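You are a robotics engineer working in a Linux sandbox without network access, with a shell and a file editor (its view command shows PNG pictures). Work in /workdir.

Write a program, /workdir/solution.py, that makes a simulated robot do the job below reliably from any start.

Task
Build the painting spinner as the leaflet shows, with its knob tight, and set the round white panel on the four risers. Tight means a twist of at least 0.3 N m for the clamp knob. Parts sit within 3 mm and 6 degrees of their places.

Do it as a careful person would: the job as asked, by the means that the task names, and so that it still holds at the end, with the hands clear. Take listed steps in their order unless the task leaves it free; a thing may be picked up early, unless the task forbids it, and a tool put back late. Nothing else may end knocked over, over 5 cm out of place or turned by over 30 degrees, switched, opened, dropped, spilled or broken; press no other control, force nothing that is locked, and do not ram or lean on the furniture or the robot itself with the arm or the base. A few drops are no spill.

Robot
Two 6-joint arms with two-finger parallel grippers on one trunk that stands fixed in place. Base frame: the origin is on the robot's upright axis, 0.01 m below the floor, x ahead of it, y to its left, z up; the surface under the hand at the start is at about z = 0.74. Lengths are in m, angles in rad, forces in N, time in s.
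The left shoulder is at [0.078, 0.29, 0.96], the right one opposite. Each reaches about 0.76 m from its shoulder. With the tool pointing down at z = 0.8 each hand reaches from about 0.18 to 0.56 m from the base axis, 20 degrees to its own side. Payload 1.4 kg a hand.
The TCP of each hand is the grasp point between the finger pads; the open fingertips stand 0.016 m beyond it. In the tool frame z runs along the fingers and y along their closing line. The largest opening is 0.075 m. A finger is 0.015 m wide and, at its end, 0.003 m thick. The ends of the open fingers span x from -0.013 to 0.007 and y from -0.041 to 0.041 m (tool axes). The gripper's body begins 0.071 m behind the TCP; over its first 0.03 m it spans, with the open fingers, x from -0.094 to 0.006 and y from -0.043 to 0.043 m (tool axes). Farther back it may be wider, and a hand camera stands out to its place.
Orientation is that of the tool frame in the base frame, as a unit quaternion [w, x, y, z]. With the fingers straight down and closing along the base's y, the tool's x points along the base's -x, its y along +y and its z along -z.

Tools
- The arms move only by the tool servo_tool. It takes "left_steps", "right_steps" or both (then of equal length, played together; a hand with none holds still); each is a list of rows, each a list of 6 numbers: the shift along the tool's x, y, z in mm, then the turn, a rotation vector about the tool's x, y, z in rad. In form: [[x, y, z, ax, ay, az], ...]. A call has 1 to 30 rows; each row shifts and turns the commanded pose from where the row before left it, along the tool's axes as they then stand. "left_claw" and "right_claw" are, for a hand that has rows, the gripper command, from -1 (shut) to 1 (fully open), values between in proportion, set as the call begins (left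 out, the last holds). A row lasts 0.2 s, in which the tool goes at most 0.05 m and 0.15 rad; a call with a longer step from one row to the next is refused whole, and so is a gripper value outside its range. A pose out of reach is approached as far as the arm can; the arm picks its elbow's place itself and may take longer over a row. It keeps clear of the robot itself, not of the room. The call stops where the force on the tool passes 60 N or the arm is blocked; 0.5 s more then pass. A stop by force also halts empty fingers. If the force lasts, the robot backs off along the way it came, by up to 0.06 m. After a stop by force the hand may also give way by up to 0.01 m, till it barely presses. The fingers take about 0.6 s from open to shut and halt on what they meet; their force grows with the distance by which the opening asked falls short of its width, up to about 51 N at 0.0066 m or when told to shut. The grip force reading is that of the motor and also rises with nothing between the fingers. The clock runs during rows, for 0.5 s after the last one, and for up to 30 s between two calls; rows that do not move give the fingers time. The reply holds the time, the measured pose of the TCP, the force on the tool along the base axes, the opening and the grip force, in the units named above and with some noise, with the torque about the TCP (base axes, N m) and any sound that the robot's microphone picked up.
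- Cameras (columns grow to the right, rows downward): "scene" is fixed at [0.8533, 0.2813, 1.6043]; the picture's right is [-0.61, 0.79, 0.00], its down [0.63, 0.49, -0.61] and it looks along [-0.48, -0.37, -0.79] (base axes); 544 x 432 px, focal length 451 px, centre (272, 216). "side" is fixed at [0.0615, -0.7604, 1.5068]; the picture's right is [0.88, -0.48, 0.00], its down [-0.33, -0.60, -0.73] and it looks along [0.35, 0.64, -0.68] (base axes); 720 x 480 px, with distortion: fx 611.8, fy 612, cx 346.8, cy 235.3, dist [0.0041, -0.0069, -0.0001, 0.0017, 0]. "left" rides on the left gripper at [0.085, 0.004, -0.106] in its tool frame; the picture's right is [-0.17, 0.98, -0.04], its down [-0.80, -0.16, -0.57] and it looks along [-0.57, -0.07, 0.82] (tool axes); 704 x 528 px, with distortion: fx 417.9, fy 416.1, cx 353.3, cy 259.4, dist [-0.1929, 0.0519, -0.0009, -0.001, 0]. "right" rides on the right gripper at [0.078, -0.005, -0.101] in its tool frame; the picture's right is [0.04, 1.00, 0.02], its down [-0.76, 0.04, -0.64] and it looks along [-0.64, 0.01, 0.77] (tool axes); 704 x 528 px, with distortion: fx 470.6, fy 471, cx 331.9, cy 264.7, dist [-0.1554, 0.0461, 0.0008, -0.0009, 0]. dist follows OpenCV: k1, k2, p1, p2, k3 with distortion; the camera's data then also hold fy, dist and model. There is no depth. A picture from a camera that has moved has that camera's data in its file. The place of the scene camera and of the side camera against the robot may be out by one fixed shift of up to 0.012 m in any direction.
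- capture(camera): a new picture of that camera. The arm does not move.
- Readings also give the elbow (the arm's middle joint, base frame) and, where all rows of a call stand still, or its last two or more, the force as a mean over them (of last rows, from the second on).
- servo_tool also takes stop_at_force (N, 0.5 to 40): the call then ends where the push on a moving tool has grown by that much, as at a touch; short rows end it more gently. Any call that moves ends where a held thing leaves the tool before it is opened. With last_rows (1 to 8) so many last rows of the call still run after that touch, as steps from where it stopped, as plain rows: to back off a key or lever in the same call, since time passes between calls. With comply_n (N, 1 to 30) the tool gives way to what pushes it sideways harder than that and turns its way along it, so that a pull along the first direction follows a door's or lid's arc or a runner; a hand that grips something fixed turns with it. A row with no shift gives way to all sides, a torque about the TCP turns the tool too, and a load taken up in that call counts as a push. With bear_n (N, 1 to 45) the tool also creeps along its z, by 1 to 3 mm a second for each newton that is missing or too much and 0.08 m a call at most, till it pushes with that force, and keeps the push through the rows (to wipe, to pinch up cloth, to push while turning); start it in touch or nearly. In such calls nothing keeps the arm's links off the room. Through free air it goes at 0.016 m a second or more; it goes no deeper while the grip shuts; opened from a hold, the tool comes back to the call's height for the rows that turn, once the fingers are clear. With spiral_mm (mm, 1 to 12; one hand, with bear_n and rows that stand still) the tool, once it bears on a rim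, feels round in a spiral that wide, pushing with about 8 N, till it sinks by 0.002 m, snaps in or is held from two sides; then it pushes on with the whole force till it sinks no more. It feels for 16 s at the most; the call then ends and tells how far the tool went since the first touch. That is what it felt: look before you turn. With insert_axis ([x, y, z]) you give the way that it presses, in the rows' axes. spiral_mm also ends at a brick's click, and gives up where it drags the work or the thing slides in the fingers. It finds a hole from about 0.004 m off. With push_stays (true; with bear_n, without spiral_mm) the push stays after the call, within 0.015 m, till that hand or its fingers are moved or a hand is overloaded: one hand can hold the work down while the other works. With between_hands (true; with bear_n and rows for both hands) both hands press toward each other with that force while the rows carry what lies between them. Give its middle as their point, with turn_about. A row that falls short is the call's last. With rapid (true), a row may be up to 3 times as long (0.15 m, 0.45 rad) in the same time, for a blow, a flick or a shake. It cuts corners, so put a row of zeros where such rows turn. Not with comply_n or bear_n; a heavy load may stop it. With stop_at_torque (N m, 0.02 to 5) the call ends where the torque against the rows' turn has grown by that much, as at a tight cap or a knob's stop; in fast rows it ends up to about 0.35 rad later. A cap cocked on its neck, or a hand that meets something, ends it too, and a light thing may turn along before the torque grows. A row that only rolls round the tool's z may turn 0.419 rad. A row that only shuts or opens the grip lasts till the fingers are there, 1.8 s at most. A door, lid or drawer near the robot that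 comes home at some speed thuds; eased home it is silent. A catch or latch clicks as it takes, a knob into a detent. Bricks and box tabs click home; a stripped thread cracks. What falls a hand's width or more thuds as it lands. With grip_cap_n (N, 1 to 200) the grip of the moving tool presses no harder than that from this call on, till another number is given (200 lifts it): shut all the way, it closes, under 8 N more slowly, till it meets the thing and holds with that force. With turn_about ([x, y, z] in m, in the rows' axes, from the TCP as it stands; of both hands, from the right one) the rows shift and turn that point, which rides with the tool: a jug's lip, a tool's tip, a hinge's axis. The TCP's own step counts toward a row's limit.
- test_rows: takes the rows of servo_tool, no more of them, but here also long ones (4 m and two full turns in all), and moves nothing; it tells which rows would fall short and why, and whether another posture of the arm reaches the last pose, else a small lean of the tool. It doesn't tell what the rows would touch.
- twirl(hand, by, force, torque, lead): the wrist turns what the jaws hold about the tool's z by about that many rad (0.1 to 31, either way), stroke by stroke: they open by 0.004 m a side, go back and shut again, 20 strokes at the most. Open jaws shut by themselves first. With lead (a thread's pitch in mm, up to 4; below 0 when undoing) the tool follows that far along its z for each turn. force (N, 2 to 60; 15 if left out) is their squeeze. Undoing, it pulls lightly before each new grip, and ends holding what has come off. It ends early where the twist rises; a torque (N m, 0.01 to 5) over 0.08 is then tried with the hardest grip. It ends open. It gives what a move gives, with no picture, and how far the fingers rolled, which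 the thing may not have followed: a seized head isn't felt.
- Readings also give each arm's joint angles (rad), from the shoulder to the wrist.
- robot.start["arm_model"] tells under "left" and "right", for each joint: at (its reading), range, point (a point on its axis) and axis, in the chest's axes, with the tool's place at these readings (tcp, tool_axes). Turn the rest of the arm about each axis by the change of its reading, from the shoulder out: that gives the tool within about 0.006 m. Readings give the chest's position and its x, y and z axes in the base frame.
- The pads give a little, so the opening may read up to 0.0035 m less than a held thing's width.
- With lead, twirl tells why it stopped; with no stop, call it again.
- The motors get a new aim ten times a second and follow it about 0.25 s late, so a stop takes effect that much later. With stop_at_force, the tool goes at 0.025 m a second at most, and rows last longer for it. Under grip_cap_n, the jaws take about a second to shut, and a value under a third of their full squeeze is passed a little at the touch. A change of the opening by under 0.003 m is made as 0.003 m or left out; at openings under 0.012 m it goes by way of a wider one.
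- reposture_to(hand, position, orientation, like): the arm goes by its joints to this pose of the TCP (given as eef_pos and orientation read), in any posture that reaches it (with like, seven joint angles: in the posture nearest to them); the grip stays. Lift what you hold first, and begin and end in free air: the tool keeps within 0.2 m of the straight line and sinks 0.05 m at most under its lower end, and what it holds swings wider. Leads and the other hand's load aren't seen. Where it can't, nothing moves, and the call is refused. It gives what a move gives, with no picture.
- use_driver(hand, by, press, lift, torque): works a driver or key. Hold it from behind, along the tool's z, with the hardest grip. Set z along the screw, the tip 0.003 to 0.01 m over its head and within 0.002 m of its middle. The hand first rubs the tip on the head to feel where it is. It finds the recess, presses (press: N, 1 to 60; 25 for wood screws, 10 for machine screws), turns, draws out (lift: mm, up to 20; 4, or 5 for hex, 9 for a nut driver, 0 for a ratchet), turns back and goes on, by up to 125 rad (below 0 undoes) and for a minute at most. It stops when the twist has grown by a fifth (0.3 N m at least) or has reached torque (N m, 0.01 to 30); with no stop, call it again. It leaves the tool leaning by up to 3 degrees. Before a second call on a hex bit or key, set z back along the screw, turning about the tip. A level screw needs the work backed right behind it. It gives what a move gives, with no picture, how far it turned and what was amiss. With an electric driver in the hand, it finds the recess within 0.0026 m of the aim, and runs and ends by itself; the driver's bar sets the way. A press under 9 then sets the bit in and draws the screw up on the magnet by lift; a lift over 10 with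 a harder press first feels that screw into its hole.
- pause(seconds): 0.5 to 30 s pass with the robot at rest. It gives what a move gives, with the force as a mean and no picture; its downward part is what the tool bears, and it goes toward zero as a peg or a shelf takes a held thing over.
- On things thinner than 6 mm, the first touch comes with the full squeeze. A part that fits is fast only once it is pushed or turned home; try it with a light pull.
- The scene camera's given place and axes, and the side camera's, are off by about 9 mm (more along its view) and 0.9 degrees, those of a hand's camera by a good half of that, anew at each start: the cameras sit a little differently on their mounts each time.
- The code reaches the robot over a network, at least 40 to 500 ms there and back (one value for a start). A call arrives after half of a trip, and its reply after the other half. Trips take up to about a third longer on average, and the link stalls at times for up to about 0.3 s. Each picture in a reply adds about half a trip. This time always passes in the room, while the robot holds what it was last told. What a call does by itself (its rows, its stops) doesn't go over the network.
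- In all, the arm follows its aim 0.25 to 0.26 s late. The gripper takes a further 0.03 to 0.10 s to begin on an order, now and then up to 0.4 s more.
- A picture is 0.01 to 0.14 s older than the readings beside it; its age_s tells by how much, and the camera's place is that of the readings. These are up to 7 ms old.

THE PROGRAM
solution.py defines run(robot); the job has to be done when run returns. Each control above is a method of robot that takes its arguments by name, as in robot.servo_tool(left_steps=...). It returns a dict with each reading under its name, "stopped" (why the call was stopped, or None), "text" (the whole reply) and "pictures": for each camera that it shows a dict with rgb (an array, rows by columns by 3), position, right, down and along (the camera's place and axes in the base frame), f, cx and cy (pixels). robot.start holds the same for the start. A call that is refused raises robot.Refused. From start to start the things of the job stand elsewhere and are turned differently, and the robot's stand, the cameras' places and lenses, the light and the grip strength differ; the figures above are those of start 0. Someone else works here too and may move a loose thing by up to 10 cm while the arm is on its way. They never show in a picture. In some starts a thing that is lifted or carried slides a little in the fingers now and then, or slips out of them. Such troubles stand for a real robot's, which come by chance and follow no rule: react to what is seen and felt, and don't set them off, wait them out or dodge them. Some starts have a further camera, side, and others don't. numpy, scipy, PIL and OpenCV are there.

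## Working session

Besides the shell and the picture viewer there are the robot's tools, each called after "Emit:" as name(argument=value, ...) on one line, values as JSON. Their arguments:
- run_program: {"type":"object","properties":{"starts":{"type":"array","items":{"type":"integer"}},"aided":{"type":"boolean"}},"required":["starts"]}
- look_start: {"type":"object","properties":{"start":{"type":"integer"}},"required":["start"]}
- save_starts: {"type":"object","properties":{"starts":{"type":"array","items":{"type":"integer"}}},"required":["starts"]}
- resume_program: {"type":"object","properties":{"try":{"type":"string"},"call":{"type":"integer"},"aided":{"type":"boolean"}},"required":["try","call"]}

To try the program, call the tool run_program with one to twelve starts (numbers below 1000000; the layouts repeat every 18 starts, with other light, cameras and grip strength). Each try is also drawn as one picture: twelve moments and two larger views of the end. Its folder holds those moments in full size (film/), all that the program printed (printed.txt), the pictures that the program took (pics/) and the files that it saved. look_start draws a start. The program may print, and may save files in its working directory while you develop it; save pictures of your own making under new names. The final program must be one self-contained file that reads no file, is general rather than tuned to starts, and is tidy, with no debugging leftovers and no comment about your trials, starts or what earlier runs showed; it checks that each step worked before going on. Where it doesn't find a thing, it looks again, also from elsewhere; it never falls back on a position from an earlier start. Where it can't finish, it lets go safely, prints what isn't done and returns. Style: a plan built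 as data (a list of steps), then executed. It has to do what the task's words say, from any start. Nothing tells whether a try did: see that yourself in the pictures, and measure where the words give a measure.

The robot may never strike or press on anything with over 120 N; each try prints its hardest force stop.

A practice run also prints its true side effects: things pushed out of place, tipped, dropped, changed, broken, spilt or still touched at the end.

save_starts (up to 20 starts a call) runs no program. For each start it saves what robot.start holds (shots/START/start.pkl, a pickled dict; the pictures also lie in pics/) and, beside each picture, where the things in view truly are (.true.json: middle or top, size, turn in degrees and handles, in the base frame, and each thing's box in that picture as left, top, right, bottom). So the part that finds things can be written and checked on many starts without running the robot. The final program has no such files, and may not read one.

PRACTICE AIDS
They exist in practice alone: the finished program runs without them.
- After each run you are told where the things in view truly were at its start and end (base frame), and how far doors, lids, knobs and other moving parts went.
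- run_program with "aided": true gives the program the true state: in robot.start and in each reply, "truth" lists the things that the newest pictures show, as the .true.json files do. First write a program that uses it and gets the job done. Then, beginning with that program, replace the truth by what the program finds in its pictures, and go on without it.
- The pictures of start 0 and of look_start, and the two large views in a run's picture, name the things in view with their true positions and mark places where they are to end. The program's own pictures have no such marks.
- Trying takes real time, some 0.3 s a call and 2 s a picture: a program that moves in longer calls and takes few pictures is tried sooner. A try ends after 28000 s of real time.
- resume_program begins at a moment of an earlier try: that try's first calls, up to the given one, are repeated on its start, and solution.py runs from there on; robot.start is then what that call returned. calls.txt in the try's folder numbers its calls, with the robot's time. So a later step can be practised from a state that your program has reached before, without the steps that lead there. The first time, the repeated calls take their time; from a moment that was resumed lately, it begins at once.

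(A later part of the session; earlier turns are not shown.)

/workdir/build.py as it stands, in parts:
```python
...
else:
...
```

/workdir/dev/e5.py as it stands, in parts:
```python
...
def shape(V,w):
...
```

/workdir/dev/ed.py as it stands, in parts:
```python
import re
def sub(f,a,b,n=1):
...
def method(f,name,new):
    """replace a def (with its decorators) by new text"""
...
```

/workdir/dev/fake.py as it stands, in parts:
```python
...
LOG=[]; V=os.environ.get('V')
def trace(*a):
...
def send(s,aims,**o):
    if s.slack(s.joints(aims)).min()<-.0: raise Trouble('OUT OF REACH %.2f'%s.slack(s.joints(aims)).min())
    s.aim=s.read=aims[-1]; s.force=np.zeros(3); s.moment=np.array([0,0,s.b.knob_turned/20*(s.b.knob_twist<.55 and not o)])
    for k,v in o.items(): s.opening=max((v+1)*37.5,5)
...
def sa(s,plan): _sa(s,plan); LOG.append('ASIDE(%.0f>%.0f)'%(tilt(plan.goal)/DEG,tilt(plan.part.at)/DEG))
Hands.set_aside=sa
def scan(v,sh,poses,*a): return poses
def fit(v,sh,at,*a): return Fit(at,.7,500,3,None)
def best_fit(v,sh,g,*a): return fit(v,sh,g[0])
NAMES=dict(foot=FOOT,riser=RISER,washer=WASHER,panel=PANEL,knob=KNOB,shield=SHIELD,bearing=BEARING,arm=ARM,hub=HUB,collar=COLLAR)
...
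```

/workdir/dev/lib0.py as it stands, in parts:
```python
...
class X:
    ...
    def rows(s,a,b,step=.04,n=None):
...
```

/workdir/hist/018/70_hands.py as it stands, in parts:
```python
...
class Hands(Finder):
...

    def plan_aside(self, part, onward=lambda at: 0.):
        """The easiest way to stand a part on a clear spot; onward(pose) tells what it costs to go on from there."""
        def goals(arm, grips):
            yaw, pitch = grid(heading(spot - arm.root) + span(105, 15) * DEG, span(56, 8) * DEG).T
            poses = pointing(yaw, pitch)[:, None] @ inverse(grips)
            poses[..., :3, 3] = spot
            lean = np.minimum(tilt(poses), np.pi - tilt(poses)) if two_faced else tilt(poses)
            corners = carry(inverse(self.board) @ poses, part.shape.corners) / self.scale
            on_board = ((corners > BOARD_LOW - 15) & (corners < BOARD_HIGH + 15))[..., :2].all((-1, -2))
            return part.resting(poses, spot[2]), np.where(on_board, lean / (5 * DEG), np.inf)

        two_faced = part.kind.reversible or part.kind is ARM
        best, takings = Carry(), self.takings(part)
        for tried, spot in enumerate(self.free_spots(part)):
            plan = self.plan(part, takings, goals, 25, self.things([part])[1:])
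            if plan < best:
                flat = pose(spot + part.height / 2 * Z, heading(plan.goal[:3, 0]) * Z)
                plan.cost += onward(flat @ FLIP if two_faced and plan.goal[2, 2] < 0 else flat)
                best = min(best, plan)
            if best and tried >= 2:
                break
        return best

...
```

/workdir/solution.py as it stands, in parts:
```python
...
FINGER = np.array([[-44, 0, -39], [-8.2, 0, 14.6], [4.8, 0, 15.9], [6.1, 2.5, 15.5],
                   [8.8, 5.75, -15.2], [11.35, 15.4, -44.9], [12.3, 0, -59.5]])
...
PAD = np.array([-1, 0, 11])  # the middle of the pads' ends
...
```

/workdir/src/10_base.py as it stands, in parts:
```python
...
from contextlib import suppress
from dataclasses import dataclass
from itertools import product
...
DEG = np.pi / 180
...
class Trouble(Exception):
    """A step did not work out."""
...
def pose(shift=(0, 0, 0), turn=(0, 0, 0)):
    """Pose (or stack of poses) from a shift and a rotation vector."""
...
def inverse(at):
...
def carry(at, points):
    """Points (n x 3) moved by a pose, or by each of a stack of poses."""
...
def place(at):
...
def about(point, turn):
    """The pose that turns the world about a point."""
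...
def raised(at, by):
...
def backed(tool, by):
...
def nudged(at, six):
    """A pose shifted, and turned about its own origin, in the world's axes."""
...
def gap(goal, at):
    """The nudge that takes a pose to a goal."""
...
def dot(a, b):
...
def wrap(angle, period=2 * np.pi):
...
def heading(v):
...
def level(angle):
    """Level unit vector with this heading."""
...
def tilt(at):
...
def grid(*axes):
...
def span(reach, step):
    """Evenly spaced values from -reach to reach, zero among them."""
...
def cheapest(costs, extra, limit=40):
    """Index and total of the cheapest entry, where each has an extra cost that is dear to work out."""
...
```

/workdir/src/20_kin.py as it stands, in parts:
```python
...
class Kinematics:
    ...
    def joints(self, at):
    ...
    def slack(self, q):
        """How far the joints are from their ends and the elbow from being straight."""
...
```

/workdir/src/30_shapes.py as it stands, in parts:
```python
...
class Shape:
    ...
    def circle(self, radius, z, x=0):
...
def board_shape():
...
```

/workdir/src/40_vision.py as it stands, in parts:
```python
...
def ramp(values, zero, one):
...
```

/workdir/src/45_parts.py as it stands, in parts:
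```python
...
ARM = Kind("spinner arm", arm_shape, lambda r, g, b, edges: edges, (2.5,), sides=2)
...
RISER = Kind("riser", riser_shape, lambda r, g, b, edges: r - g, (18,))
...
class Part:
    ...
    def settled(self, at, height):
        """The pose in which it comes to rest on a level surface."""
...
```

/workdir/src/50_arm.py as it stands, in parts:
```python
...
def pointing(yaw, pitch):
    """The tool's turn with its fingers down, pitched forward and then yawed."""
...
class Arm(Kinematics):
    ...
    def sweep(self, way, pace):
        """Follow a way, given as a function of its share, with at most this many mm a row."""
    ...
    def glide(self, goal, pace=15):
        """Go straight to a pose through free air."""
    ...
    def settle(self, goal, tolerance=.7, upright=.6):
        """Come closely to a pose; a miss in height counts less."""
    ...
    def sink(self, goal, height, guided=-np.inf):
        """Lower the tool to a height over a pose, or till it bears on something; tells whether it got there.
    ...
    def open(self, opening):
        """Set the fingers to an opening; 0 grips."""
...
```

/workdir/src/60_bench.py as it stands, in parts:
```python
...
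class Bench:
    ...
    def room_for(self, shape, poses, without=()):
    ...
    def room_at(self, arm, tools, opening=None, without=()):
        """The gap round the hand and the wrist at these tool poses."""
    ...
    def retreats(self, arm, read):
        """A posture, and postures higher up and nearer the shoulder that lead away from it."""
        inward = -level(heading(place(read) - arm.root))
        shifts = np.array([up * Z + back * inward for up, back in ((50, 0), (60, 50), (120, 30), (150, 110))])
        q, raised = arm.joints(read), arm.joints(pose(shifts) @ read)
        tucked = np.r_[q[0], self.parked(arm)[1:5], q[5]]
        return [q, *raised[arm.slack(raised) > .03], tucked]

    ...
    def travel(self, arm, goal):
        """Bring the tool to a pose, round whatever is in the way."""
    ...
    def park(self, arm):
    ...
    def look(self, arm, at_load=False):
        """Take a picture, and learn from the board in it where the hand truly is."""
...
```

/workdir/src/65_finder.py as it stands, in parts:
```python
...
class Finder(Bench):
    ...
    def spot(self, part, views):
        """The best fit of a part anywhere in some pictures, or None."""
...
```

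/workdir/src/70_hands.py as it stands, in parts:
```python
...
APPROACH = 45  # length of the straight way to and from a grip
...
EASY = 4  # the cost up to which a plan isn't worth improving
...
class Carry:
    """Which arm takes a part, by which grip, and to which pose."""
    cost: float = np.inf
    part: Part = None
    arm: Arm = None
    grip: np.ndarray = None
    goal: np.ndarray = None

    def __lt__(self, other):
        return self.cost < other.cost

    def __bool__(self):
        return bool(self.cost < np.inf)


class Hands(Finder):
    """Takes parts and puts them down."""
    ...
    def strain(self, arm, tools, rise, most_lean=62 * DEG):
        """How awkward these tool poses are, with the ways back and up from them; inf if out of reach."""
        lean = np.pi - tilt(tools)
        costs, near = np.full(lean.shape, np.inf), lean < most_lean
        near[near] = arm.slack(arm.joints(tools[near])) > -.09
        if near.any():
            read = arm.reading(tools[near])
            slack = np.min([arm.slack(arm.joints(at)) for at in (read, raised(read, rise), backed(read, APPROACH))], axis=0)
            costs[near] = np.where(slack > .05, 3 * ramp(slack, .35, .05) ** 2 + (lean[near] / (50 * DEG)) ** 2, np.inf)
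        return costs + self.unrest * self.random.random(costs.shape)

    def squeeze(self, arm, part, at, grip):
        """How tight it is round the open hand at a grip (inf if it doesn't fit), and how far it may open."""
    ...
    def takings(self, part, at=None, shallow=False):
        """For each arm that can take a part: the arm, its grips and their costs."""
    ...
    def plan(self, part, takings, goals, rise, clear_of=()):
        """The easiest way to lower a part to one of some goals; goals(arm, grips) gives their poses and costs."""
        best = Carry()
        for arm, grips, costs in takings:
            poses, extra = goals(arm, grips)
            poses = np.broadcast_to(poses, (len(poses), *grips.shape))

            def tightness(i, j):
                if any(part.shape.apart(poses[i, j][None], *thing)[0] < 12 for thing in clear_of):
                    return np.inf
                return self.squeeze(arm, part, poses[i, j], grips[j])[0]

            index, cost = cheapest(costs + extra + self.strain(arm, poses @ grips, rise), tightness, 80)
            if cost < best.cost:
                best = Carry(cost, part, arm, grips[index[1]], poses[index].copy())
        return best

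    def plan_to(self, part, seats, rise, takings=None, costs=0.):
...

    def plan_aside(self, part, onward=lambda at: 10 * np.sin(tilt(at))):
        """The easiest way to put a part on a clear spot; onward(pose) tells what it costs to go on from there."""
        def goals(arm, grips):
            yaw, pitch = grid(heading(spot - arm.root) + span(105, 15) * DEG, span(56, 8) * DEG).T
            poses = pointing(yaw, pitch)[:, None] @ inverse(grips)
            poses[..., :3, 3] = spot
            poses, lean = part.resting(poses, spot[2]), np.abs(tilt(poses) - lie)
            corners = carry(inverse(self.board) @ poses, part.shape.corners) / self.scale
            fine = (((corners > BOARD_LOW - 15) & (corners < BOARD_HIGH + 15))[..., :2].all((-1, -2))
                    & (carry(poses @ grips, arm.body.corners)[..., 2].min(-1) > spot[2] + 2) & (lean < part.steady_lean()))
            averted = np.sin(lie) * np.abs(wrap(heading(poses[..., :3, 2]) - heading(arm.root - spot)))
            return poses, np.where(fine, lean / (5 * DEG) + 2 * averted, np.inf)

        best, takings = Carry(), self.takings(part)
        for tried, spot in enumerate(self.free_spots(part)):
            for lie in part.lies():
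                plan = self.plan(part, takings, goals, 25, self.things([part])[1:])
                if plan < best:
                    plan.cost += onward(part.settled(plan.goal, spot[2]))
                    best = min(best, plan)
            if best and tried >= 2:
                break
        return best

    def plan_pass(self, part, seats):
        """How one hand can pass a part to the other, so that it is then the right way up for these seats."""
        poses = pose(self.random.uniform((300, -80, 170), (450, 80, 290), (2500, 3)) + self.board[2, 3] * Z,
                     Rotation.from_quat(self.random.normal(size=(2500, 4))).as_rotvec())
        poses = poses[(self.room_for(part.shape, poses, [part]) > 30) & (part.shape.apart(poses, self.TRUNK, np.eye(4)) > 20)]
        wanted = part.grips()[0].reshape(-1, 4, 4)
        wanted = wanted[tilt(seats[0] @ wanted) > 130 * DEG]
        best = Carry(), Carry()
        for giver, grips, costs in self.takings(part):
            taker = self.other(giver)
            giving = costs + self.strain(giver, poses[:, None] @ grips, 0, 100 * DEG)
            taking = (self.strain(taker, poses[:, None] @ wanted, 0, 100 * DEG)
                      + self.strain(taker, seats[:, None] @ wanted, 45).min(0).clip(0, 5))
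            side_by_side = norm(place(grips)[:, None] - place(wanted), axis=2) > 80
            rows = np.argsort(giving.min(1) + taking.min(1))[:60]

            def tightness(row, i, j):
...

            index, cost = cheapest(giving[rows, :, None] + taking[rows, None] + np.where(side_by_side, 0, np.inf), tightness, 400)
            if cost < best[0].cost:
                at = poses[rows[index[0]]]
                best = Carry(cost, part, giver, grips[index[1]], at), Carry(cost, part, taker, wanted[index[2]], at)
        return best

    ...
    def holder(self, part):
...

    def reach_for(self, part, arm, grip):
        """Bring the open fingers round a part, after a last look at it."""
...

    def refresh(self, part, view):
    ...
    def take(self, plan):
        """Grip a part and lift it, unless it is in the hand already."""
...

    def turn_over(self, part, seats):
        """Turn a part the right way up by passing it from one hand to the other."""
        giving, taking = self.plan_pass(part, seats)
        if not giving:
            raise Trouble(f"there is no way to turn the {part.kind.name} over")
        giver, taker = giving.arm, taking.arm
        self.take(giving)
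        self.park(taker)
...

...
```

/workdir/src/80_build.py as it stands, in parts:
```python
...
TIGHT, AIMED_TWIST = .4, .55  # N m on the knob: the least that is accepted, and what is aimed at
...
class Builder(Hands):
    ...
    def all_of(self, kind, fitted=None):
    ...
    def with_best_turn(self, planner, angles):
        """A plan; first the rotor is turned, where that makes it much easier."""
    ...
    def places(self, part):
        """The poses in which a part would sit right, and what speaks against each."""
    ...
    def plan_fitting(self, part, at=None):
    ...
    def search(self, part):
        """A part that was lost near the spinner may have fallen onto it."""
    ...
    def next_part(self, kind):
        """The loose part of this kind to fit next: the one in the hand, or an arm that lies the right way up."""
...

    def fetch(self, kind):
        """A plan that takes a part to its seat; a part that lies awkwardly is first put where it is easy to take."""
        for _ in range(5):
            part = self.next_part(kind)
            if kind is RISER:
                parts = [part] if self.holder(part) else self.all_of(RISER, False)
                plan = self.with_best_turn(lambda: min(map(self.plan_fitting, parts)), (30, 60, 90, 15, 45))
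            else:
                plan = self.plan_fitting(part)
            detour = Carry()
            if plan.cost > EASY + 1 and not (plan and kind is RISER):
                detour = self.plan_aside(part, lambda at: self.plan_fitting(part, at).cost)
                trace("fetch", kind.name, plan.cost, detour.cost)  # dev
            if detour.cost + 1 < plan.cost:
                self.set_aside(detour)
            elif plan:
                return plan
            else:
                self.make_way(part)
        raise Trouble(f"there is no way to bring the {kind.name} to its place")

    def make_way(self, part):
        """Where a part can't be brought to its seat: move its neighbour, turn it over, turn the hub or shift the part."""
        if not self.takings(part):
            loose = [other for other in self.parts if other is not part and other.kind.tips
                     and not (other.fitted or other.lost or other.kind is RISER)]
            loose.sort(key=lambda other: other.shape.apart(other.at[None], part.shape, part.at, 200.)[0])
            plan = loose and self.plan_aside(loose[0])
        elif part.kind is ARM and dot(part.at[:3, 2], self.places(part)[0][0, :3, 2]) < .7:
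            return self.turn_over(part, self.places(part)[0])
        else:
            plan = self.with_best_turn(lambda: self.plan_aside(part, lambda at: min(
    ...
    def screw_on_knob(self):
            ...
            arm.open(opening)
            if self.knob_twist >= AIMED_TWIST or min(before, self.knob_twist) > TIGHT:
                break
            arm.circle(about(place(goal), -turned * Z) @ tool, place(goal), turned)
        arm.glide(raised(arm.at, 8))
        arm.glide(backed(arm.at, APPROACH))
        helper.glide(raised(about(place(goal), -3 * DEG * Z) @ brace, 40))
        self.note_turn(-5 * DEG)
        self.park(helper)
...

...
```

```bash
cd /workdir; python - <<'E'
exec(open('dev/ed.py').read())
H='src/70_hands.py'; B='src/80_build.py'
sub(H,'''    goal: np.ndarray = None

''','''    goal: np.ndarray = None
    action: object = None  # the method that carries out a plan which only prepares for another
    second: object = None  # what the other arm does

''')
sub(H,'''            costs[near] = np.where(slack > .05, 3 * ramp(slack, .35, .05) ** 2 + (lean[near] / (50 * DEG)) ** 2, np.inf)
        return costs + self.unrest * self.random.random(costs.shape)''','''            costs[near] = np.where(slack > .05, 3 * ramp(slack, .35, .05) ** 2, np.inf)
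        slant = (lean / (50 * DEG)) ** 2 + 2 * ramp(lean, 40 * DEG, 60 * DEG)
        return costs + slant + self.unrest * self.random.random(costs.shape)''')
sub(H,'''            averted = np.sin(lie) * np.abs(wrap(heading(poses[..., :3, 2]) - heading(arm.root - spot)))
            return poses, np.where(fine, lean / (5 * DEG) + 2 * averted, np.inf)''','''            averted = np.abs(wrap(heading(poses[..., :3, 2]) - heading(arm.root - spot)))
            return poses, np.where(fine, lean / (5 * DEG) + np.sin(lie) * (4 + 2 * averted), np.inf)''')
sub(H,'''                    plan.cost += onward(part.settled(plan.goal, spot[2]))
                    best = min(best, plan)
            if best and tried >= 2:
                break
        return best
''','''                    cost = plan.cost + 1 + onward(part.settled(plan.goal, spot[2]))
                    best = min(best, replace(plan, cost=cost, action=self.set_aside))
            if best and tried >= 2:
                break
        return best

    def plan_drag(self, part):
        """The easiest way to draw a part along under the shut fingertips, to where it can be taken."""
        if self.holder(part) or abs(part.at[2, 2]) < .99:
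            return Carry()
        distance, direction = grid((20, 45, 90), heading(self.board[:3, 0]) + np.arange(8) * 45 * DEG).T
        goals = pose(distance[:, None] * level(direction)) @ part.at
        tools = pointing(*grid(np.arange(24) * 15 * DEG, span(48, 8) * DEG).T) @ pose(-PAD)
        tools = pose(place(part.at)) @ raised(tools, part.height / 2 - carry(tools, FINGER[1:3])[..., 2].min(1))
        grips, plans = inverse(part.at) @ tools, [Carry()]
        for goal in goals[self.board_shape.distance(carry(inverse(self.board), place(goals))) < 50]:
            way = nudged(raised(part.at, 3), np.linspace(0, 1, 6)[:, None] * gap(goal, part.at))
            if goal[0, 3] > 230 and self.room_for(part.shape, way, [part]).min() > -1.5:
                onward = min((costs.min() for *_, costs in self.takings(part, goal)), default=np.inf)
                for arm in self.arms if onward < np.inf else ():
                    index, cost = cheapest(self.strain(arm, way[[0, -1], None] @ grips, 35).max(0), lambda i: (
                        0 if self.room_at(arm, way @ grips[i], 0, [part]).min() > 5 else np.inf))
                    if index:
                        plans.append(Carry(cost + onward + 8, part, arm, grips[index], goal, self.drag))
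        return min(plans)
''')
sub(H,'''        best = Carry(), Carry()
        for giver''','''        best = Carry()
        for giver''')
sub(H,'''            if cost < best[0].cost:
                at = poses[rows[index[0]]]
                best = Carry(cost, part, giver, grips[index[1]], at), Carry(cost, part, taker, wanted[index[2]], at)
''','''            if cost < best.cost:
                taking = Carry(cost, part, taker, wanted[index[2]], poses[rows[index[0]]])
                best = Carry(cost, part, giver, grips[index[1]], taking.goal, self.turn_over, taking)
''')
sub(H,'''    def turn_over(self, part, seats):
        """Turn a part the right way up by passing it from one hand to the other."""
        giving, taking = self.plan_pass(part, seats)
        if not giving:
            raise Trouble(f"there is no way to turn the {part.kind.name} over")
        giver, taker = giving.arm, taking.arm
''','''    def drag(self, plan):
        """Draw a part along under the shut fingertips, and see where it has got to."""
        part, arm = plan.part, plan.arm
        self.approach(part, arm, plan.grip, 0)
        arm.settle(raised(part.at @ plan.grip, 5), 1)
        arm.sink(part.at @ plan.grip, -4)
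        arm.sweep(lambda share: pose(share * (place(plan.goal) - place(part.at))) @ arm.aim, 4)
        arm.glide(raised(arm.at, 35))
        self.search(part)

    def turn_over(self, giving):
        """Turn a part the right way up by passing it from one hand to the other."""
        taking = giving.second
        part, giver, taker = giving.part, giving.arm, taking.arm
''')
method(H,'reach_for','''
    def approach(self, part, arm, grip, opening):
        """Bring the fingers near a part, after a last look at it."""
        self.park(self.other(arm))
        arm.open(max(opening, 50))
        self.travel(arm, backed(part.at @ grip, APPROACH))
        self.refresh(part, self.look(arm))
        arm.open(opening)
        arm.glide(backed(part.at @ grip, 25))

    def reach_for(self, part, arm, grip):
        """Bring the open fingers round a part."""
        self.approach(part, arm, grip, self.squeeze(arm, part, part.at, grip)[1])
        arm.glide(raised(part.at @ grip, 3))
        arm.settle(part.at @ grip, 1)
''')
sub('src/10_base.py','import dataclass','import dataclass, replace')
method(B,'fetch','''
    def fetch(self, kind):
        """A plan that takes a part to its seat. A part that lies awkwardly is first made easier to take."""
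        for _ in range(5):
            part = self.next_part(kind)
            parts = self.all_of(RISER, False) if kind is RISER and not self.holder(part) else [part]
            turns = {RISER: (30, 60, 90, 15, 45), ARM: (25, 45)}.get(kind, ())
            plan = self.with_best_turn(lambda: min(map(self.plan_fitting, parts)), turns)
            for bearable, planner in ((12 if kind is RISER else EASY, self.plan_detour), (15, self.plan_turning),
                                      (10, self.plan_clearing), (15, self.plan_drag)):
                if plan.cost > bearable:
                    plan = min(plan, planner(part))
                    trace("fetch", kind.name, planner.__name__, plan.cost)  # dev
            if not plan:
                break
            if not plan.action:
                return plan
            plan.action(plan)
        raise Trouble(f"there is no way to bring the {kind.name} to its place")

    def plan_detour(self, part):
        """How to put a part where it is easier to take to its seat, or at least more nearly upright."""
        return self.plan_aside(part, lambda at: min(
            self.plan_fitting(part, at).cost, 25 + 5 * tilt(at) * (not part.kind.reversible)))

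    def plan_turning(self, part):
        """How to turn an arm over that lies the wrong way up."""
        seats = self.places(part)[0]
        wrong = part.kind is ARM and dot(part.at[:3, 2], seats[0, :3, 2]) < .7
        return self.plan_pass(part, seats) if wrong else Carry()
''')
method(B,'make_way','''
    def plan_clearing(self, part):
        """How to make room for taking a part by putting a neighbour aside."""
        plans = [Carry()]
        for other in self.parts:
            if other is not part and other.kind.tips and other.kind is not RISER and not (other.fitted or other.lost):
                apart = other.shape.apart(other.at[None], part.shape, part.at, 120.)[0]
                if apart < 120 and not self.holder(part):
                    other.lost = True
                    onward = min(self.plan_fitting(part).cost, self.plan_detour(part).cost, 40 if apart < 30 else np.inf)
                    other.lost = False
                    plans.append(self.plan_aside(other, lambda at: onward))
        return min(plans)
''')
sub(H,'onward=lambda at: 10 * np.sin(tilt(at))):','onward=lambda at: 0.):')
sub(B,'''            if self.knob_twist >= AIMED_TWIST or min(before, self.knob_twist) > TIGHT:
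                break
            arm.circle(about(place(goal), -turned * Z) @ tool, place(goal), turned)
        arm.glide(raised(arm.at, 8))
        arm.glide(backed(arm.at, APPROACH))
''','''            arm.circle(about(place(goal), -turned * Z) @ tool, place(goal), turned)
            if min(before, self.knob_twist) > TIGHT:
                break
        arm.glide(raised(tool, 30))
''')
sub('src/60_bench.py','''        return [q, *raised[arm.slack(raised) > .03], tucked]''','''        reared = q - np.outer((10 * DEG, 22 * DEG), arm.signs[1] * np.eye(6)[1])
        return [q, *raised[arm.slack(raised) > .03], *reared, tucked]''')
sub('src/60_bench.py','q, raised = arm.joints(read)','q, higher = arm.joints(read)')
sub('src/60_bench.py','*raised[arm.slack(raised) > .03]','*higher[arm.slack(higher) > .03]')
sub('dev/fake.py','Hands.set_aside=sa','''Hands.set_aside=sa
_dr=Hands.drag
def dr(s,plan): LOG.append('DRAG%s'%(place(plan.goal)-place(plan.part.at))[:2].round()); _dr(s,plan); plan.part.at=plan.goal
Hands.drag=dr''')
E
cd dev; export OMP_NUM_THREADS=1 W=1; python fake.py 8 3 12 34 0 4 5 6 10 11 >/tmp/o1 2>&1 & python fake.py 1 9 16 13 14 15 17 25 2 30 > /tmp/o2 2>&1; wait; cat /tmp/o1 /tmp/o2 | grep -v "^Could\|^ *$"
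```

```text
8 coll:r2.1/16/32 bear:l3.3/40/40 shie:l3.4/40/40 hub:l12.7/4/0 ASIDE(80>76) hub:r2.4/36/40 arm:r2.0/24/24 arm:r1.9/24/24 wash:r3.1/32/32 knob:l3.4/0/0 ASIDE(0>0) knob:r2.2/16/16 br16 
  !! OUT OF REACH -0.10 ['push', 'sweep', 'send']
 br17 
  !! OUT OF REACH -0.10 ['push', 'sweep', 'send']
 FAILED screw the clamp knob tight 19s
3 coll:l5.0/16/16 bear:r0.0/0/0 shie:l2.1/10/32 hub:l0.6/16/16 arm:l1.4/8/8 arm:l0.8/16/16 wash:l2.1/24/24 knob:l2.5/24/24 br16 rise:r0.0/0/0 rise:r0.4/0/0 rise:l2.0/24/24 rise:r3.1/16/16 pan3.3 42s
12 coll:l6.8/48/48 DRAG[-90.   9.] bear:l3.5/16/16 ASIDE(0>0) bear:r1.5/32/32 shie:l4.3/11/16 ASIDE(0>0) shie:r1.6/32/32 hub:l4.1/16/16 ASIDE(0>0) hub:r2.4/32/32 arm:l3.4/40/40 arm:r7.0/48/48 wash:r10.5/56/56 knob:l8.6/0/0 ASIDE(0>0) knob:r7.4/32/32 br9 rise:r1.0/24/24 spin-30 rise:r1.8/32/32 spin-90 rise:r3.2/16/16 spin-60 rise:r5.9/24/24 pan1.1 92s
34 coll:r2.4/40/40 bear:r0.0/0/0 shie:r0.0/0/0 hub:r1.0/24/24 arm:l8.9/40/47 arm:r1.1/54/40 arm:l2.7/16/16 ASIDE(180>180) arm:r0.7/0/0 wash:r2.5/24/24 knob:r2.0/0/0 br23 rise:r0.1/0/0 rise:r0.3/8/8 rise:r1.6/32/32 rise:r2.3/8/8 pan1.1 32s
0 coll:r1.4/24/24 bear:l2.6/40/40 shie:l2.5/40/40 hub:l3.4/40/40 arm:r0.5/0/0 arm:r0.6/8/8 wash:r2.4/24/24 knob:l7.7/18/40 ASIDE(8>0) knob:r0.1/0/0 br23 rise:r0.0/0/0 rise:r0.5/16/16 rise:r1.5/8/8 spin-90 rise:r2.9/16/16 spin-15 pan0.9 43s
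4 coll:l2.6/40/40 bear:l2.4/40/40 shie:l2.6/40/40 hub:l2.9/40/40 arm:r1.5/24/24 arm:r1.9/24/24 wash:l4.5/40/40 knob:l17.4/48/48 ASIDE(0>0) knob:r3.2/24/24 br11 rise:r0.8/0/0 rise:r1.1/24/24 rise:r3.5/40/40 spin-30 rise:r3.8/40/40 pan0.7 49s
5 coll:l2.3/40/40 bear:r2.3/40/40 shie:l2.4/40/40 hub:l2.5/40/40 arm:r1.6/24/24 arm:l1.9/24/24 wash:l4.0/40/40 knob:l8.1/0/0 ASIDE(0>0) knob:r6.9/32/32 br10 rise:r1.0/24/24 rise:r1.5/24/24 spin-30 rise:r1.8/32/32 spin-90 rise:r2.0/32/32 pan1.0 43s
6 coll:l2.3/40/40 bear:l13.7/33/56 ASIDE(16>0) bear:r0.0/0/0 shie:l2.5/40/40 hub:l2.7/40/40 arm:r0.6/0/0 arm:r1.2/16/16 wash:r2.6/24/24 knob:r0.6/0/0 br23 rise:r0.0/0/0 rise:r0.3/8/8 rise:r1.6/16/16 rise:r3.6/32/32 pan1.7 56s
10 coll:l1.2/24/24 bear:l1.2/24/24 shie:l1.1/1/24 hub:l1.7/32/32 arm:r1.1/16/16 arm:l1.6/24/24 wash:l2.8/32/32 knob:l3.8/16/16 ASIDE(0>0) knob:r2.0/16/16 br17 
  !! OUT OF REACH -0.02 ['push', 'sweep', 'send']
 br17 
  !! OUT OF REACH -0.02 ['push', 'sweep', 'send']
 FAILED screw the clamp knob tight 25s
11 coll:r0.1/0/0 bear:l1.9/32/32 shie:l1.7/9/32 hub:r0.5/16/16 arm:r0.8/8/8 arm:r1.4/16/16 wash:l3.5/40/40 knob:l2.8/0/0 ASIDE(0>0) knob:r2.0/8/8 br19 rise:r0.7/8/8 rise:r1.0/24/24 rise:r3.6/40/40 spin-30 rise:r2.9/32/32 pan0.9 41s
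1 coll:l0.8/16/16 bear:r0.4/16/16 shie:l4.4/22/40 hub:l1.0/24/24 arm:r0.6/0/0 arm:r0.8/8/8 wash:r2.5/24/24 knob:l3.0/32/32 ASIDE(0>0) knob:r0.0/0/0 br22 rise:r0.0/0/0 rise:r0.6/8/8 rise:r1.6/16/16 rise:r2.6/40/40 spin-15 pan3.0 43s
9 hub:l18.6/32/32 ASIDE(0>0) hub:l17.6/16/16 ASIDE(0>0) coll:l16.1/35/56 ASIDE(24>0) coll:r0.2/0/0 bear:r0.8/24/24 shie:l2.6/32/32 ASIDE(0>0) shie:r0.0/0/0 hub:r1.6/32/32 arm:r0.6/8/8 arm:r0.9/16/16 wash:r2.6/24/24 knob:r1.6/16/16 br19 rise:r0.1/0/0 rise:r0.4/0/0 rise:r1.6/32/32 spin-30 rise:r1.9/32/32 pan0.6 54s
16 coll:r2.7/40/40 bear:r0.1/0/0 shie:r0.2/0/0 hub:r1.1/24/24 arm:l9.7/24/48 arm:r0.3/38/24 arm:r0.6/8/8 wash:r2.3/24/24 knob:r3.0/8/8 ASIDE(0>0) knob:r1.2/8/8 br20 rise:r0.0/0/0 rise:r0.1/0/0 rise:r1.6/32/32 rise:r3.6/16/16 pan1.1 32s
13 coll:l2.1/32/32 bear:r1.5/32/32 shie:l2.2/32/32 hub:l2.4/40/40 arm:r3.1/24/24 arm:l1.9/24/24 wash:l3.5/40/40 knob:r5.0/14/32 br10 rise:r0.8/0/0 rise:r1.2/24/24 rise:r3.5/40/40 spin-30 rise:r3.7/40/40 pan0.9 37s
14 coll:l6.6/35/56 bear:l1.5/32/32 shie:l1.6/32/32 hub:l1.9/32/32 arm:r0.8/8/8 arm:l1.5/24/24 wash:l3.1/32/32 knob:l13.1/36/48 ASIDE(8>0) knob:r4.2/32/32 br12 rise:r0.1/0/0 rise:r0.3/0/0 rise:r1.5/32/32 rise:r3.6/40/40 pan1.0 55s
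15 coll:r1.6/32/32 bear:l1.5/32/32 shie:l1.5/32/32 hub:l1.9/32/32 arm:r0.9/16/16 arm:r1.3/16/16 wash:l3.1/32/32 knob:r2.4/24/24 br13 rise:r0.1/0/0 rise:r1.0/24/24 rise:r3.6/40/40 spin-30 rise:r2.3/32/32 pan0.9 30s
17 coll:l3.1/40/40 bear:r1.2/24/24 shie:l3.1/40/40 hub:r3.7/40/40 arm:r0.5/0/0 arm:r0.5/0/0 wash:r2.3/16/16 knob:r2.0/24/24 br14 rise:r0.0/0/0 rise:r0.1/0/0 rise:r0.6/16/16 spin-30 rise:r0.0/0/0 pan1.0 32s
25 coll:l3.9/8/8 ASIDE(0>0) coll:r0.1/0/0 bear:r1.8/32/32 shie:r1.9/32/32 hub:l2.6/40/40 arm:r0.6/8/8 arm:r0.9/8/8 wash:r2.4/24/24 knob:l2.4/0/0 ASIDE(0>0) knob:r1.4/8/8 br19 rise:r0.1/0/0 rise:r0.5/16/16 rise:r2.1/16/16 rise:r3.9/40/40 spin-15 pan0.7 41s
2 coll:l5.6/40/40 ASIDE(0>0) coll:r0.6/8/8 bear:r1.3/24/24 shie:l3.2/32/32 ASIDE(0>0) shie:r0.5/16/16 hub:l2.7/0/0 ASIDE(0>0) hub:r1.7/32/32 arm:r0.9/16/16 arm:r1.8/24/24 wash:r3.3/40/40 knob:r8.3/24/24 br12 rise:r0.6/8/8 rise:r0.9/24/24 rise:r3.0/32/32 spin-30 rise:r2.7/40/40 pan0.8 44s
30 coll:l5.6/48/48 DRAG[-29.  34.] bear:l3.4/24/24 ASIDE(0>0) bear:r1.5/32/32 shie:l3.5/25/0 ASIDE(0>0) shie:r1.6/32/32 hub:l3.5/8/8 ASIDE(0>0) hub:r2.2/32/32 arm:l2.8/32/32 arm:r5.8/40/40 wash:l10.1/56/56 knob:l8.6/0/0 ASIDE(0>0) knob:r7.4/32/32 br10 rise:r1.0/24/24 spin-30 rise:r1.8/32/32 spin-90 rise:r2.9/8/8 spin-60 rise:r5.1/24/24 pan1.0 111s
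```

```bash
cd /workdir; python - <<'E'
exec(open('dev/ed.py').read())
B='src/80_build.py'
method(B,'plan_clearing','''
    def plan_clearing(self, part):
        """How to make room for taking a part by putting a neighbour aside."""
        def onward(at):
            before, other.at = other.at, at
            cost = min(self.plan_fitting(part).cost, self.plan_detour(part).cost, 40 if apart < 30 else np.inf)
            other.at = before
            return cost

        plans = [Carry()]
        for other in [] if self.holder(part) else self.parts:
            if other is not part and other.kind.tips and other.kind is not RISER and not (other.fitted or other.lost):
                apart = other.shape.apart(other.at[None], part.shape, part.at, 120.)[0]
                if apart < 120:
                    plans.append(self.plan_aside(other, onward))
        return min(plans)
''')
sub('dev/fake.py',"raise Trouble('OUT OF REACH %.2f'%s.slack(s.joints(aims)).min())","raise Trouble('OUT OF REACH %s %s %s'%(s.side,(s.joints(aims)/DEG).round().tolist(),[(f.name,f.lineno) for f in _tb.extract_stack()][-7:-3]))")
E
cd dev; export OMP_NUM_THREADS=1 W=1; python fake.py 8 10 >/tmp/o1 2>&1 & python fake.py 9 > /tmp/o2 2>&1; wait; cat /tmp/o1 /tmp/o2 | grep -v "^Could\|^ *$"
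```

```text
8 coll:r2.1/16/32 bear:l3.3/40/40 shie:l3.4/40/40 hub:l12.7/4/0 ASIDE(80>76) hub:r2.4/36/40 arm:r2.0/24/24 arm:r1.9/24/24 wash:r3.1/32/32 knob:l3.4/0/0 ASIDE(0>0) knob:r2.2/16/16 br16 
  !! OUT OF REACH left [[18.0, 69.0, 45.0, 30.0, 26.0, -48.0], [18.0, 71.0, 40.0, 35.0, 26.0, -50.0], [18.0, 74.0, 30.0, 43.0, 25.0, -51.0], [18.0, 81.0, 14.0, 54.0, 25.0, -53.0], [18.0, 80.0, 14.0, 55.0, 24.0, -54.0]] [('go', 58), ('carry_out', 28), ('screw_on_knob', 449), ('glide', 97)] ['push', 'sweep', 'send']
 br17 
  !! OUT OF REACH left [[18.0, 69.0, 45.0, 30.0, 26.0, -48.0], [18.0, 71.0, 40.0, 35.0, 26.0, -50.0], [18.0, 74.0, 30.0, 43.0, 25.0, -51.0], [18.0, 81.0, 14.0, 54.0, 25.0, -53.0], [18.0, 80.0, 14.0, 55.0, 24.0, -54.0]] [('go', 58), ('carry_out', 28), ('screw_on_knob', 449), ('glide', 97)] ['push', 'sweep', 'send']
 FAILED screw the clamp knob tight 27s
10 coll:l1.2/24/24 bear:l1.2/24/24 shie:l1.1/1/24 hub:l1.7/32/32 arm:r1.1/16/16 arm:l1.6/24/24 wash:l2.8/32/32 knob:l3.8/16/16 ASIDE(0>0) knob:r2.0/16/16 br17 
  !! OUT OF REACH left [[12.0, 62.0, 50.0, 66.0, 28.0, -90.0], [12.0, 63.0, 45.0, 70.0, 28.0, -92.0], [13.0, 66.0, 38.0, 77.0, 28.0, -93.0], [13.0, 69.0, 29.0, 84.0, 28.0, -95.0], [13.0, 72.0, 23.0, 88.0, 28.0, -95.0]] [('go', 58), ('carry_out', 28), ('screw_on_knob', 449), ('glide', 97)] ['push', 'sweep', 'send']
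 br18 
  !! OUT OF REACH left [[12.0, 62.0, 50.0, 66.0, 28.0, -90.0], [12.0, 63.0, 45.0, 70.0, 28.0, -92.0], [13.0, 66.0, 38.0, 77.0, 28.0, -93.0], [13.0, 69.0, 29.0, 84.0, 28.0, -95.0], [13.0, 72.0, 23.0, 88.0, 28.0, -95.0]] [('go', 58), ('carry_out', 28), ('screw_on_knob', 449), ('glide', 97)] ['push', 'sweep', 'send']
 FAILED screw the clamp knob tight 25s
9 hub:l18.6/32/32 ASIDE(0>0) coll:l16.1/35/56 ASIDE(24>0) coll:r0.2/0/0 bear:r0.8/24/24 shie:l2.7/32/32 ASIDE(0>0) shie:r0.0/0/0 hub:r1.5/24/24 arm:r0.6/8/8 arm:r0.9/16/16 wash:r2.6/24/24 knob:r1.6/16/16 br19 rise:r0.1/0/0 rise:r0.4/0/0 rise:r1.6/32/32 spin-30 rise:r1.9/32/32 pan0.6 75s
```

```bash
cd /workdir; python - <<'E'
exec(open('dev/ed.py').read())
sub('src/80_build.py','helper.glide(raised(about(place(goal), -3 * DEG * Z) @ brace, 40))','helper.glide(raised(brace, 40))')
E
python build.py dev
```

```text
2439 lines 123586 chars
```

Emit:
run_program(starts=[8,16,12,3], aided=true)

```text
start 8: the program ran to its end; ended at 1198 s after 651 calls; force stops 0; side effects: none; picture: runs/025_start8/film.png
truly, at the start (base frame, m): spacer collar middle [0.328, -0.051, 0.748], turned 131.0 degrees; ball bearing middle [0.641, 0.129, 0.754], turned 103.0 degrees; drip shield middle [0.484, 0.183, 0.753], turned -170.0 degrees; spinner hub middle [0.562, 0.378, 0.757], turned -13.0 degrees; wide washer middle [0.465, 0.133, 0.763], turned 95.0 degrees; spinner arm middle [0.502, -0.021, 0.755], turned -171.0 degrees; spinner arm middle [0.485, 0.07, 0.755], turned 169.0 degrees; panel riser middle [0.401, -0.262, 0.775], turned 142.0 degrees; panel riser middle [0.451, -0.26, 0.775], turned -20.0 degrees; panel riser middle [0.502, -0.259, 0.775], turned 89.0 degrees; panel riser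 middle [0.553, -0.258, 0.775], turned 26.0 degrees; round painting panel middle [0.514, -0.423, 0.805], turned -100.0 degrees; clamp knob middle [0.476, 0.293, 0.741], turned -155.0 degrees; spinner foot middle [0.508, -0.125, 0.789], turned -89.0 degrees; spinner work board middle [0.499, -0.125, 0.766], turned -89.0 degrees
truly, at the end (base frame, m): spacer collar middle [0.509, -0.125, 0.778], turned -105.0 degrees; ball bearing middle [0.509, -0.125, 0.791], turned 60.0 degrees; drip shield middle [0.508, -0.125, 0.801], turned -144.0 degrees; spinner hub middle [0.508, -0.125, 0.834], turned -51.0 degrees; wide washer middle [0.508, -0.124, 0.855], turned 23.0 degrees; spinner arm middle [0.508, -0.125, 0.847], turned 129.0 degrees; spinner arm middle [0.508, -0.125, 0.847], turned -140.0 degrees; panel riser middle [0.433, -0.188, 0.867], turned 37.0 degrees; panel riser middle [0.583, -0.062, 0.867], turned -49.0 degrees; panel riser middle [0.569, -0.201, 0.867], turned 75.0 degrees; panel riser middle [0.446, -0.048, 0.867], turned 23.0 degrees; round painting panel middle [0.507, -0.124, 0.883], turned -55.0 degrees; clamp knob middle [0.508, -0.125, 0.864], turned -172.0 degrees; spinner work board middle [0.499, -0.125, 0.766], turned -89.0 degrees; spinner foot middle [0.509, -0.125, 0.789], turned -89.0 degrees
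The spinner is built.

start 16: the program ran to its end; ended at 1253 s after 701 calls; force stops 0; side effects: none; picture: runs/025_start16/film.png
truly, at the start (base frame, m): spacer collar middle [0.566, 0.07, 0.744], turned -163.0 degrees; ball bearing middle [0.389, 0.068, 0.742], turned 109.0 degrees; drip shield middle [0.357, -0.106, 0.741], turned -93.0 degrees; spinner hub middle [0.552, -0.095, 0.765], turned 15.0 degrees; wide washer middle [0.49, 0.037, 0.751], turned 101.0 degrees; spinner arm middle [0.608, 0.186, 0.732], turned -5.0 degrees; spinner arm middle [0.5, -0.038, 0.743], turned -180.0 degrees; panel riser middle [0.385, -0.358, 0.764], turned 45.0 degrees; panel riser middle [0.437, -0.361, 0.764], turned 104.0 degrees; panel riser middle [0.488, -0.365, 0.764], turned -166.0 degrees; panel riser middle [0.54, -0.369, 0.764], turned -154.0 degrees; round painting panel middle [0.488, -0.538, 0.794], turned -92.0 degrees; clamp knob middle [0.431, -0.1, 0.744], turned 67.0 degrees; spinner foot middle [0.508, -0.229, 0.778], turned -94.0 degrees; spinner work board middle [0.498, -0.229, 0.755], turned -94.0 degrees
truly, at the end (base frame, m): spacer collar middle [0.502, -0.233, 0.766], turned 112.0 degrees; ball bearing middle [0.502, -0.234, 0.779], turned 47.0 degrees; drip shield middle [0.502, -0.234, 0.79], turned -33.0 degrees; spinner hub middle [0.502, -0.234, 0.824], turned 36.0 degrees; wide washer middle [0.502, -0.234, 0.845], turned 53.0 degrees; spinner arm middle [0.502, -0.234, 0.837], turned 128.0 degrees; spinner arm middle [0.502, -0.234, 0.837], turned -143.0 degrees; panel riser middle [0.582, -0.174, 0.857], turned -8.0 degrees; panel riser middle [0.441, -0.155, 0.857], turned -100.0 degrees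; panel riser middle [0.423, -0.294, 0.857], turned -39.0 degrees; panel riser middle [0.563, -0.313, 0.857], turned 177.0 degrees; round painting panel middle [0.501, -0.233, 0.874], turned -37.0 degrees; clamp knob middle [0.502, -0.234, 0.854], turned 107.0 degrees; spinner foot middle [0.502, -0.234, 0.778], turned -96.0 degrees; spinner work board middle [0.498, -0.229, 0.755], turned -94.0 degrees
Could not yet lay the other arm across it, notch down: the spinner arm doesn't sit in its place
The spinner is built.

start 12: the program ran to its end; ended at 1560 s after 921 calls; force stops 0; side effects: none; picture: runs/025_start12/film.png
truly, at the start (base frame, m): spacer collar middle [0.717, 0.229, 0.763], turned -59.0 degrees; ball bearing middle [0.638, 0.329, 0.746], turned -24.0 degrees; drip shield middle [0.414, 0.188, 0.755], turned 143.0 degrees; spinner hub middle [0.47, 0.259, 0.784], turned 178.0 degrees; wide washer middle [0.557, 0.176, 0.77], turned -98.0 degrees; spinner arm middle [0.586, 0.024, 0.762], turned -14.0 degrees; spinner arm middle [0.561, 0.116, 0.762], turned 174.0 degrees; panel riser middle [0.446, -0.215, 0.783], turned -33.0 degrees; panel riser middle [0.498, -0.219, 0.783], turned 110.0 degrees; panel riser middle [0.549, -0.224, 0.783], turned 168.0 degrees; panel riser middle [0.601, -0.228, 0.783], turned 67.0 degrees; round painting panel middle [0.555, -0.345, 0.812], turned -82.0 degrees; clamp knob middle [0.502, 0.199, 0.763], turned -45.0 degrees
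truly, at the end (base frame, m): spacer collar middle [0.571, -0.09, 0.785], turned -97.0 degrees; ball bearing middle [0.571, -0.089, 0.798], turned 142.0 degrees; drip shield middle [0.571, -0.089, 0.808], turned 162.0 degrees; spinner hub middle [0.571, -0.089, 0.842], turned -53.0 degrees; wide washer middle [0.572, -0.09, 0.863], turned -116.0 degrees; spinner arm middle [0.571, -0.089, 0.855], turned -53.0 degrees; spinner arm middle [0.571, -0.089, 0.855], turned 38.0 degrees; panel riser middle [0.512, -0.009, 0.875], turned -40.0 degrees; panel riser middle [0.493, -0.151, 0.875], turned 86.0 degrees; panel riser middle [0.649, -0.027, 0.875], turned 142.0 degrees; panel riser middle [0.631, -0.168, 0.875], turned 92.0 degrees; round painting panel middle [0.571, -0.088, 0.892], turned -52.0 degrees; clamp knob middle [0.571, -0.089, 0.872], turned -101.0 degrees; spinner work board middle [0.561, -0.088, 0.773], turned -95.0 degrees; spinner foot middle [0.571, -0.089, 0.796], turned -95.0 degrees
Could not yet put the ball bearing on the collar: the right arm stopped short: stopped in row 10 (right hand): the held thing left the tool; the commanded pose is now the measured one
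Could not yet lay the other arm across it, notch down: the spinner arm doesn't sit in its place
The spinner is built.

start 3: the program ran to its end; ended at 1337 s after 646 calls; force stops 0; side effects: none; picture: runs/025_start3/film.png
truly, at the start (base frame, m): spacer collar middle [0.203, 0.268, 0.739], turned -157.0 degrees; ball bearing middle [0.232, 0.018, 0.752], turned -166.0 degrees; drip shield middle [0.557, 0.297, 0.746], turned 142.0 degrees; spinner hub middle [0.501, 0.225, 0.776], turned -131.0 degrees; wide washer middle [0.352, 0.23, 0.761], turned -89.0 degrees; spinner arm middle [0.382, 0.117, 0.753], turned -178.0 degrees; spinner arm middle [0.381, 0.158, 0.753], turned -180.0 degrees; panel riser middle [0.278, -0.177, 0.775], turned -54.0 degrees; panel riser middle [0.331, -0.177, 0.775], turned -81.0 degrees; panel riser middle [0.383, -0.176, 0.775], turned -95.0 degrees; panel riser middle [0.436, -0.176, 0.775], turned 41.0 degrees; round painting panel middle [0.402, -0.345, 0.805], turned 72.0 degrees; clamp knob middle [0.411, 0.232, 0.755], turned 47.0 degrees; spinner foot middle [0.392, -0.038, 0.789], turned -90.0 degrees; spinner work board middle [0.382, -0.038, 0.765], turned -90.0 degrees; spinner leaflet middle [0.683, -0.027, 0.869], turned -86.0 degrees
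truly, at the end (base frame, m): spacer collar middle [0.398, -0.036, 0.777], turned -110.0 degrees; ball bearing middle [0.398, -0.036, 0.791], turned -148.0 degrees; drip shield middle [0.398, -0.036, 0.801], turned 124.0 degrees; spinner hub middle [0.398, -0.036, 0.835], turned 161.0 degrees; wide washer middle [0.398, -0.036, 0.857], turned 178.0 degrees; spinner arm middle [0.398, -0.036, 0.849], turned 161.0 degrees; spinner arm middle [0.398, -0.036, 0.849], turned 72.0 degrees; panel riser middle [0.302, -0.003, 0.869], turned 172.0 degrees; panel riser middle [0.43, 0.06, 0.869], turned 173.0 degrees; panel riser middle [0.494, -0.069, 0.87], turned 54.0 degrees; panel riser middle [0.367, -0.132, 0.87], turned 142.0 degrees; round painting panel middle [0.397, -0.035, 0.886], turned 112.0 degrees; clamp knob middle [0.398, -0.036, 0.866], turned -104.0 degrees; spinner work board middle [0.382, -0.038, 0.765], turned -90.0 degrees; spinner foot middle [0.398, -0.036, 0.789], turned -90.0 degrees
Could not yet set riser 2 in its arm's middle hole: the left arm has no clear way
Could not yet lay the panel on the risers: the right arm stopped short: out of reach
The spinner is built.
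```

```bash
cd /workdir && cp -r src hist/025 && ls; ls runs | tail -20; wc -l src/*.py; df -h . | tail -1
```

```text
build.py
dev
hist
pics
runs
shots
solution.py
src
start0
tt.py
013_start9
014_start13
015_start13
016_start13
017_start13
017_start2
018_start13
018_start2
019_start2
020_start2
021_start2
022_start1
022_start8
023_start8
024_start8
025_start12
025_start16
025_start3
025_start8
S
   127 src/10_base.py
   105 src/20_kin.py
   223 src/30_shapes.py
   218 src/40_vision.py
   103 src/45_parts.py
   167 src/50_arm.py
   286 src/60_bench.py
   161 src/65_finder.py
   341 src/70_hands.py
   587 src/80_build.py
    45 src/90_run.py
  2363 total
/dev/vda        252G  3.5G   78G   5% /
```

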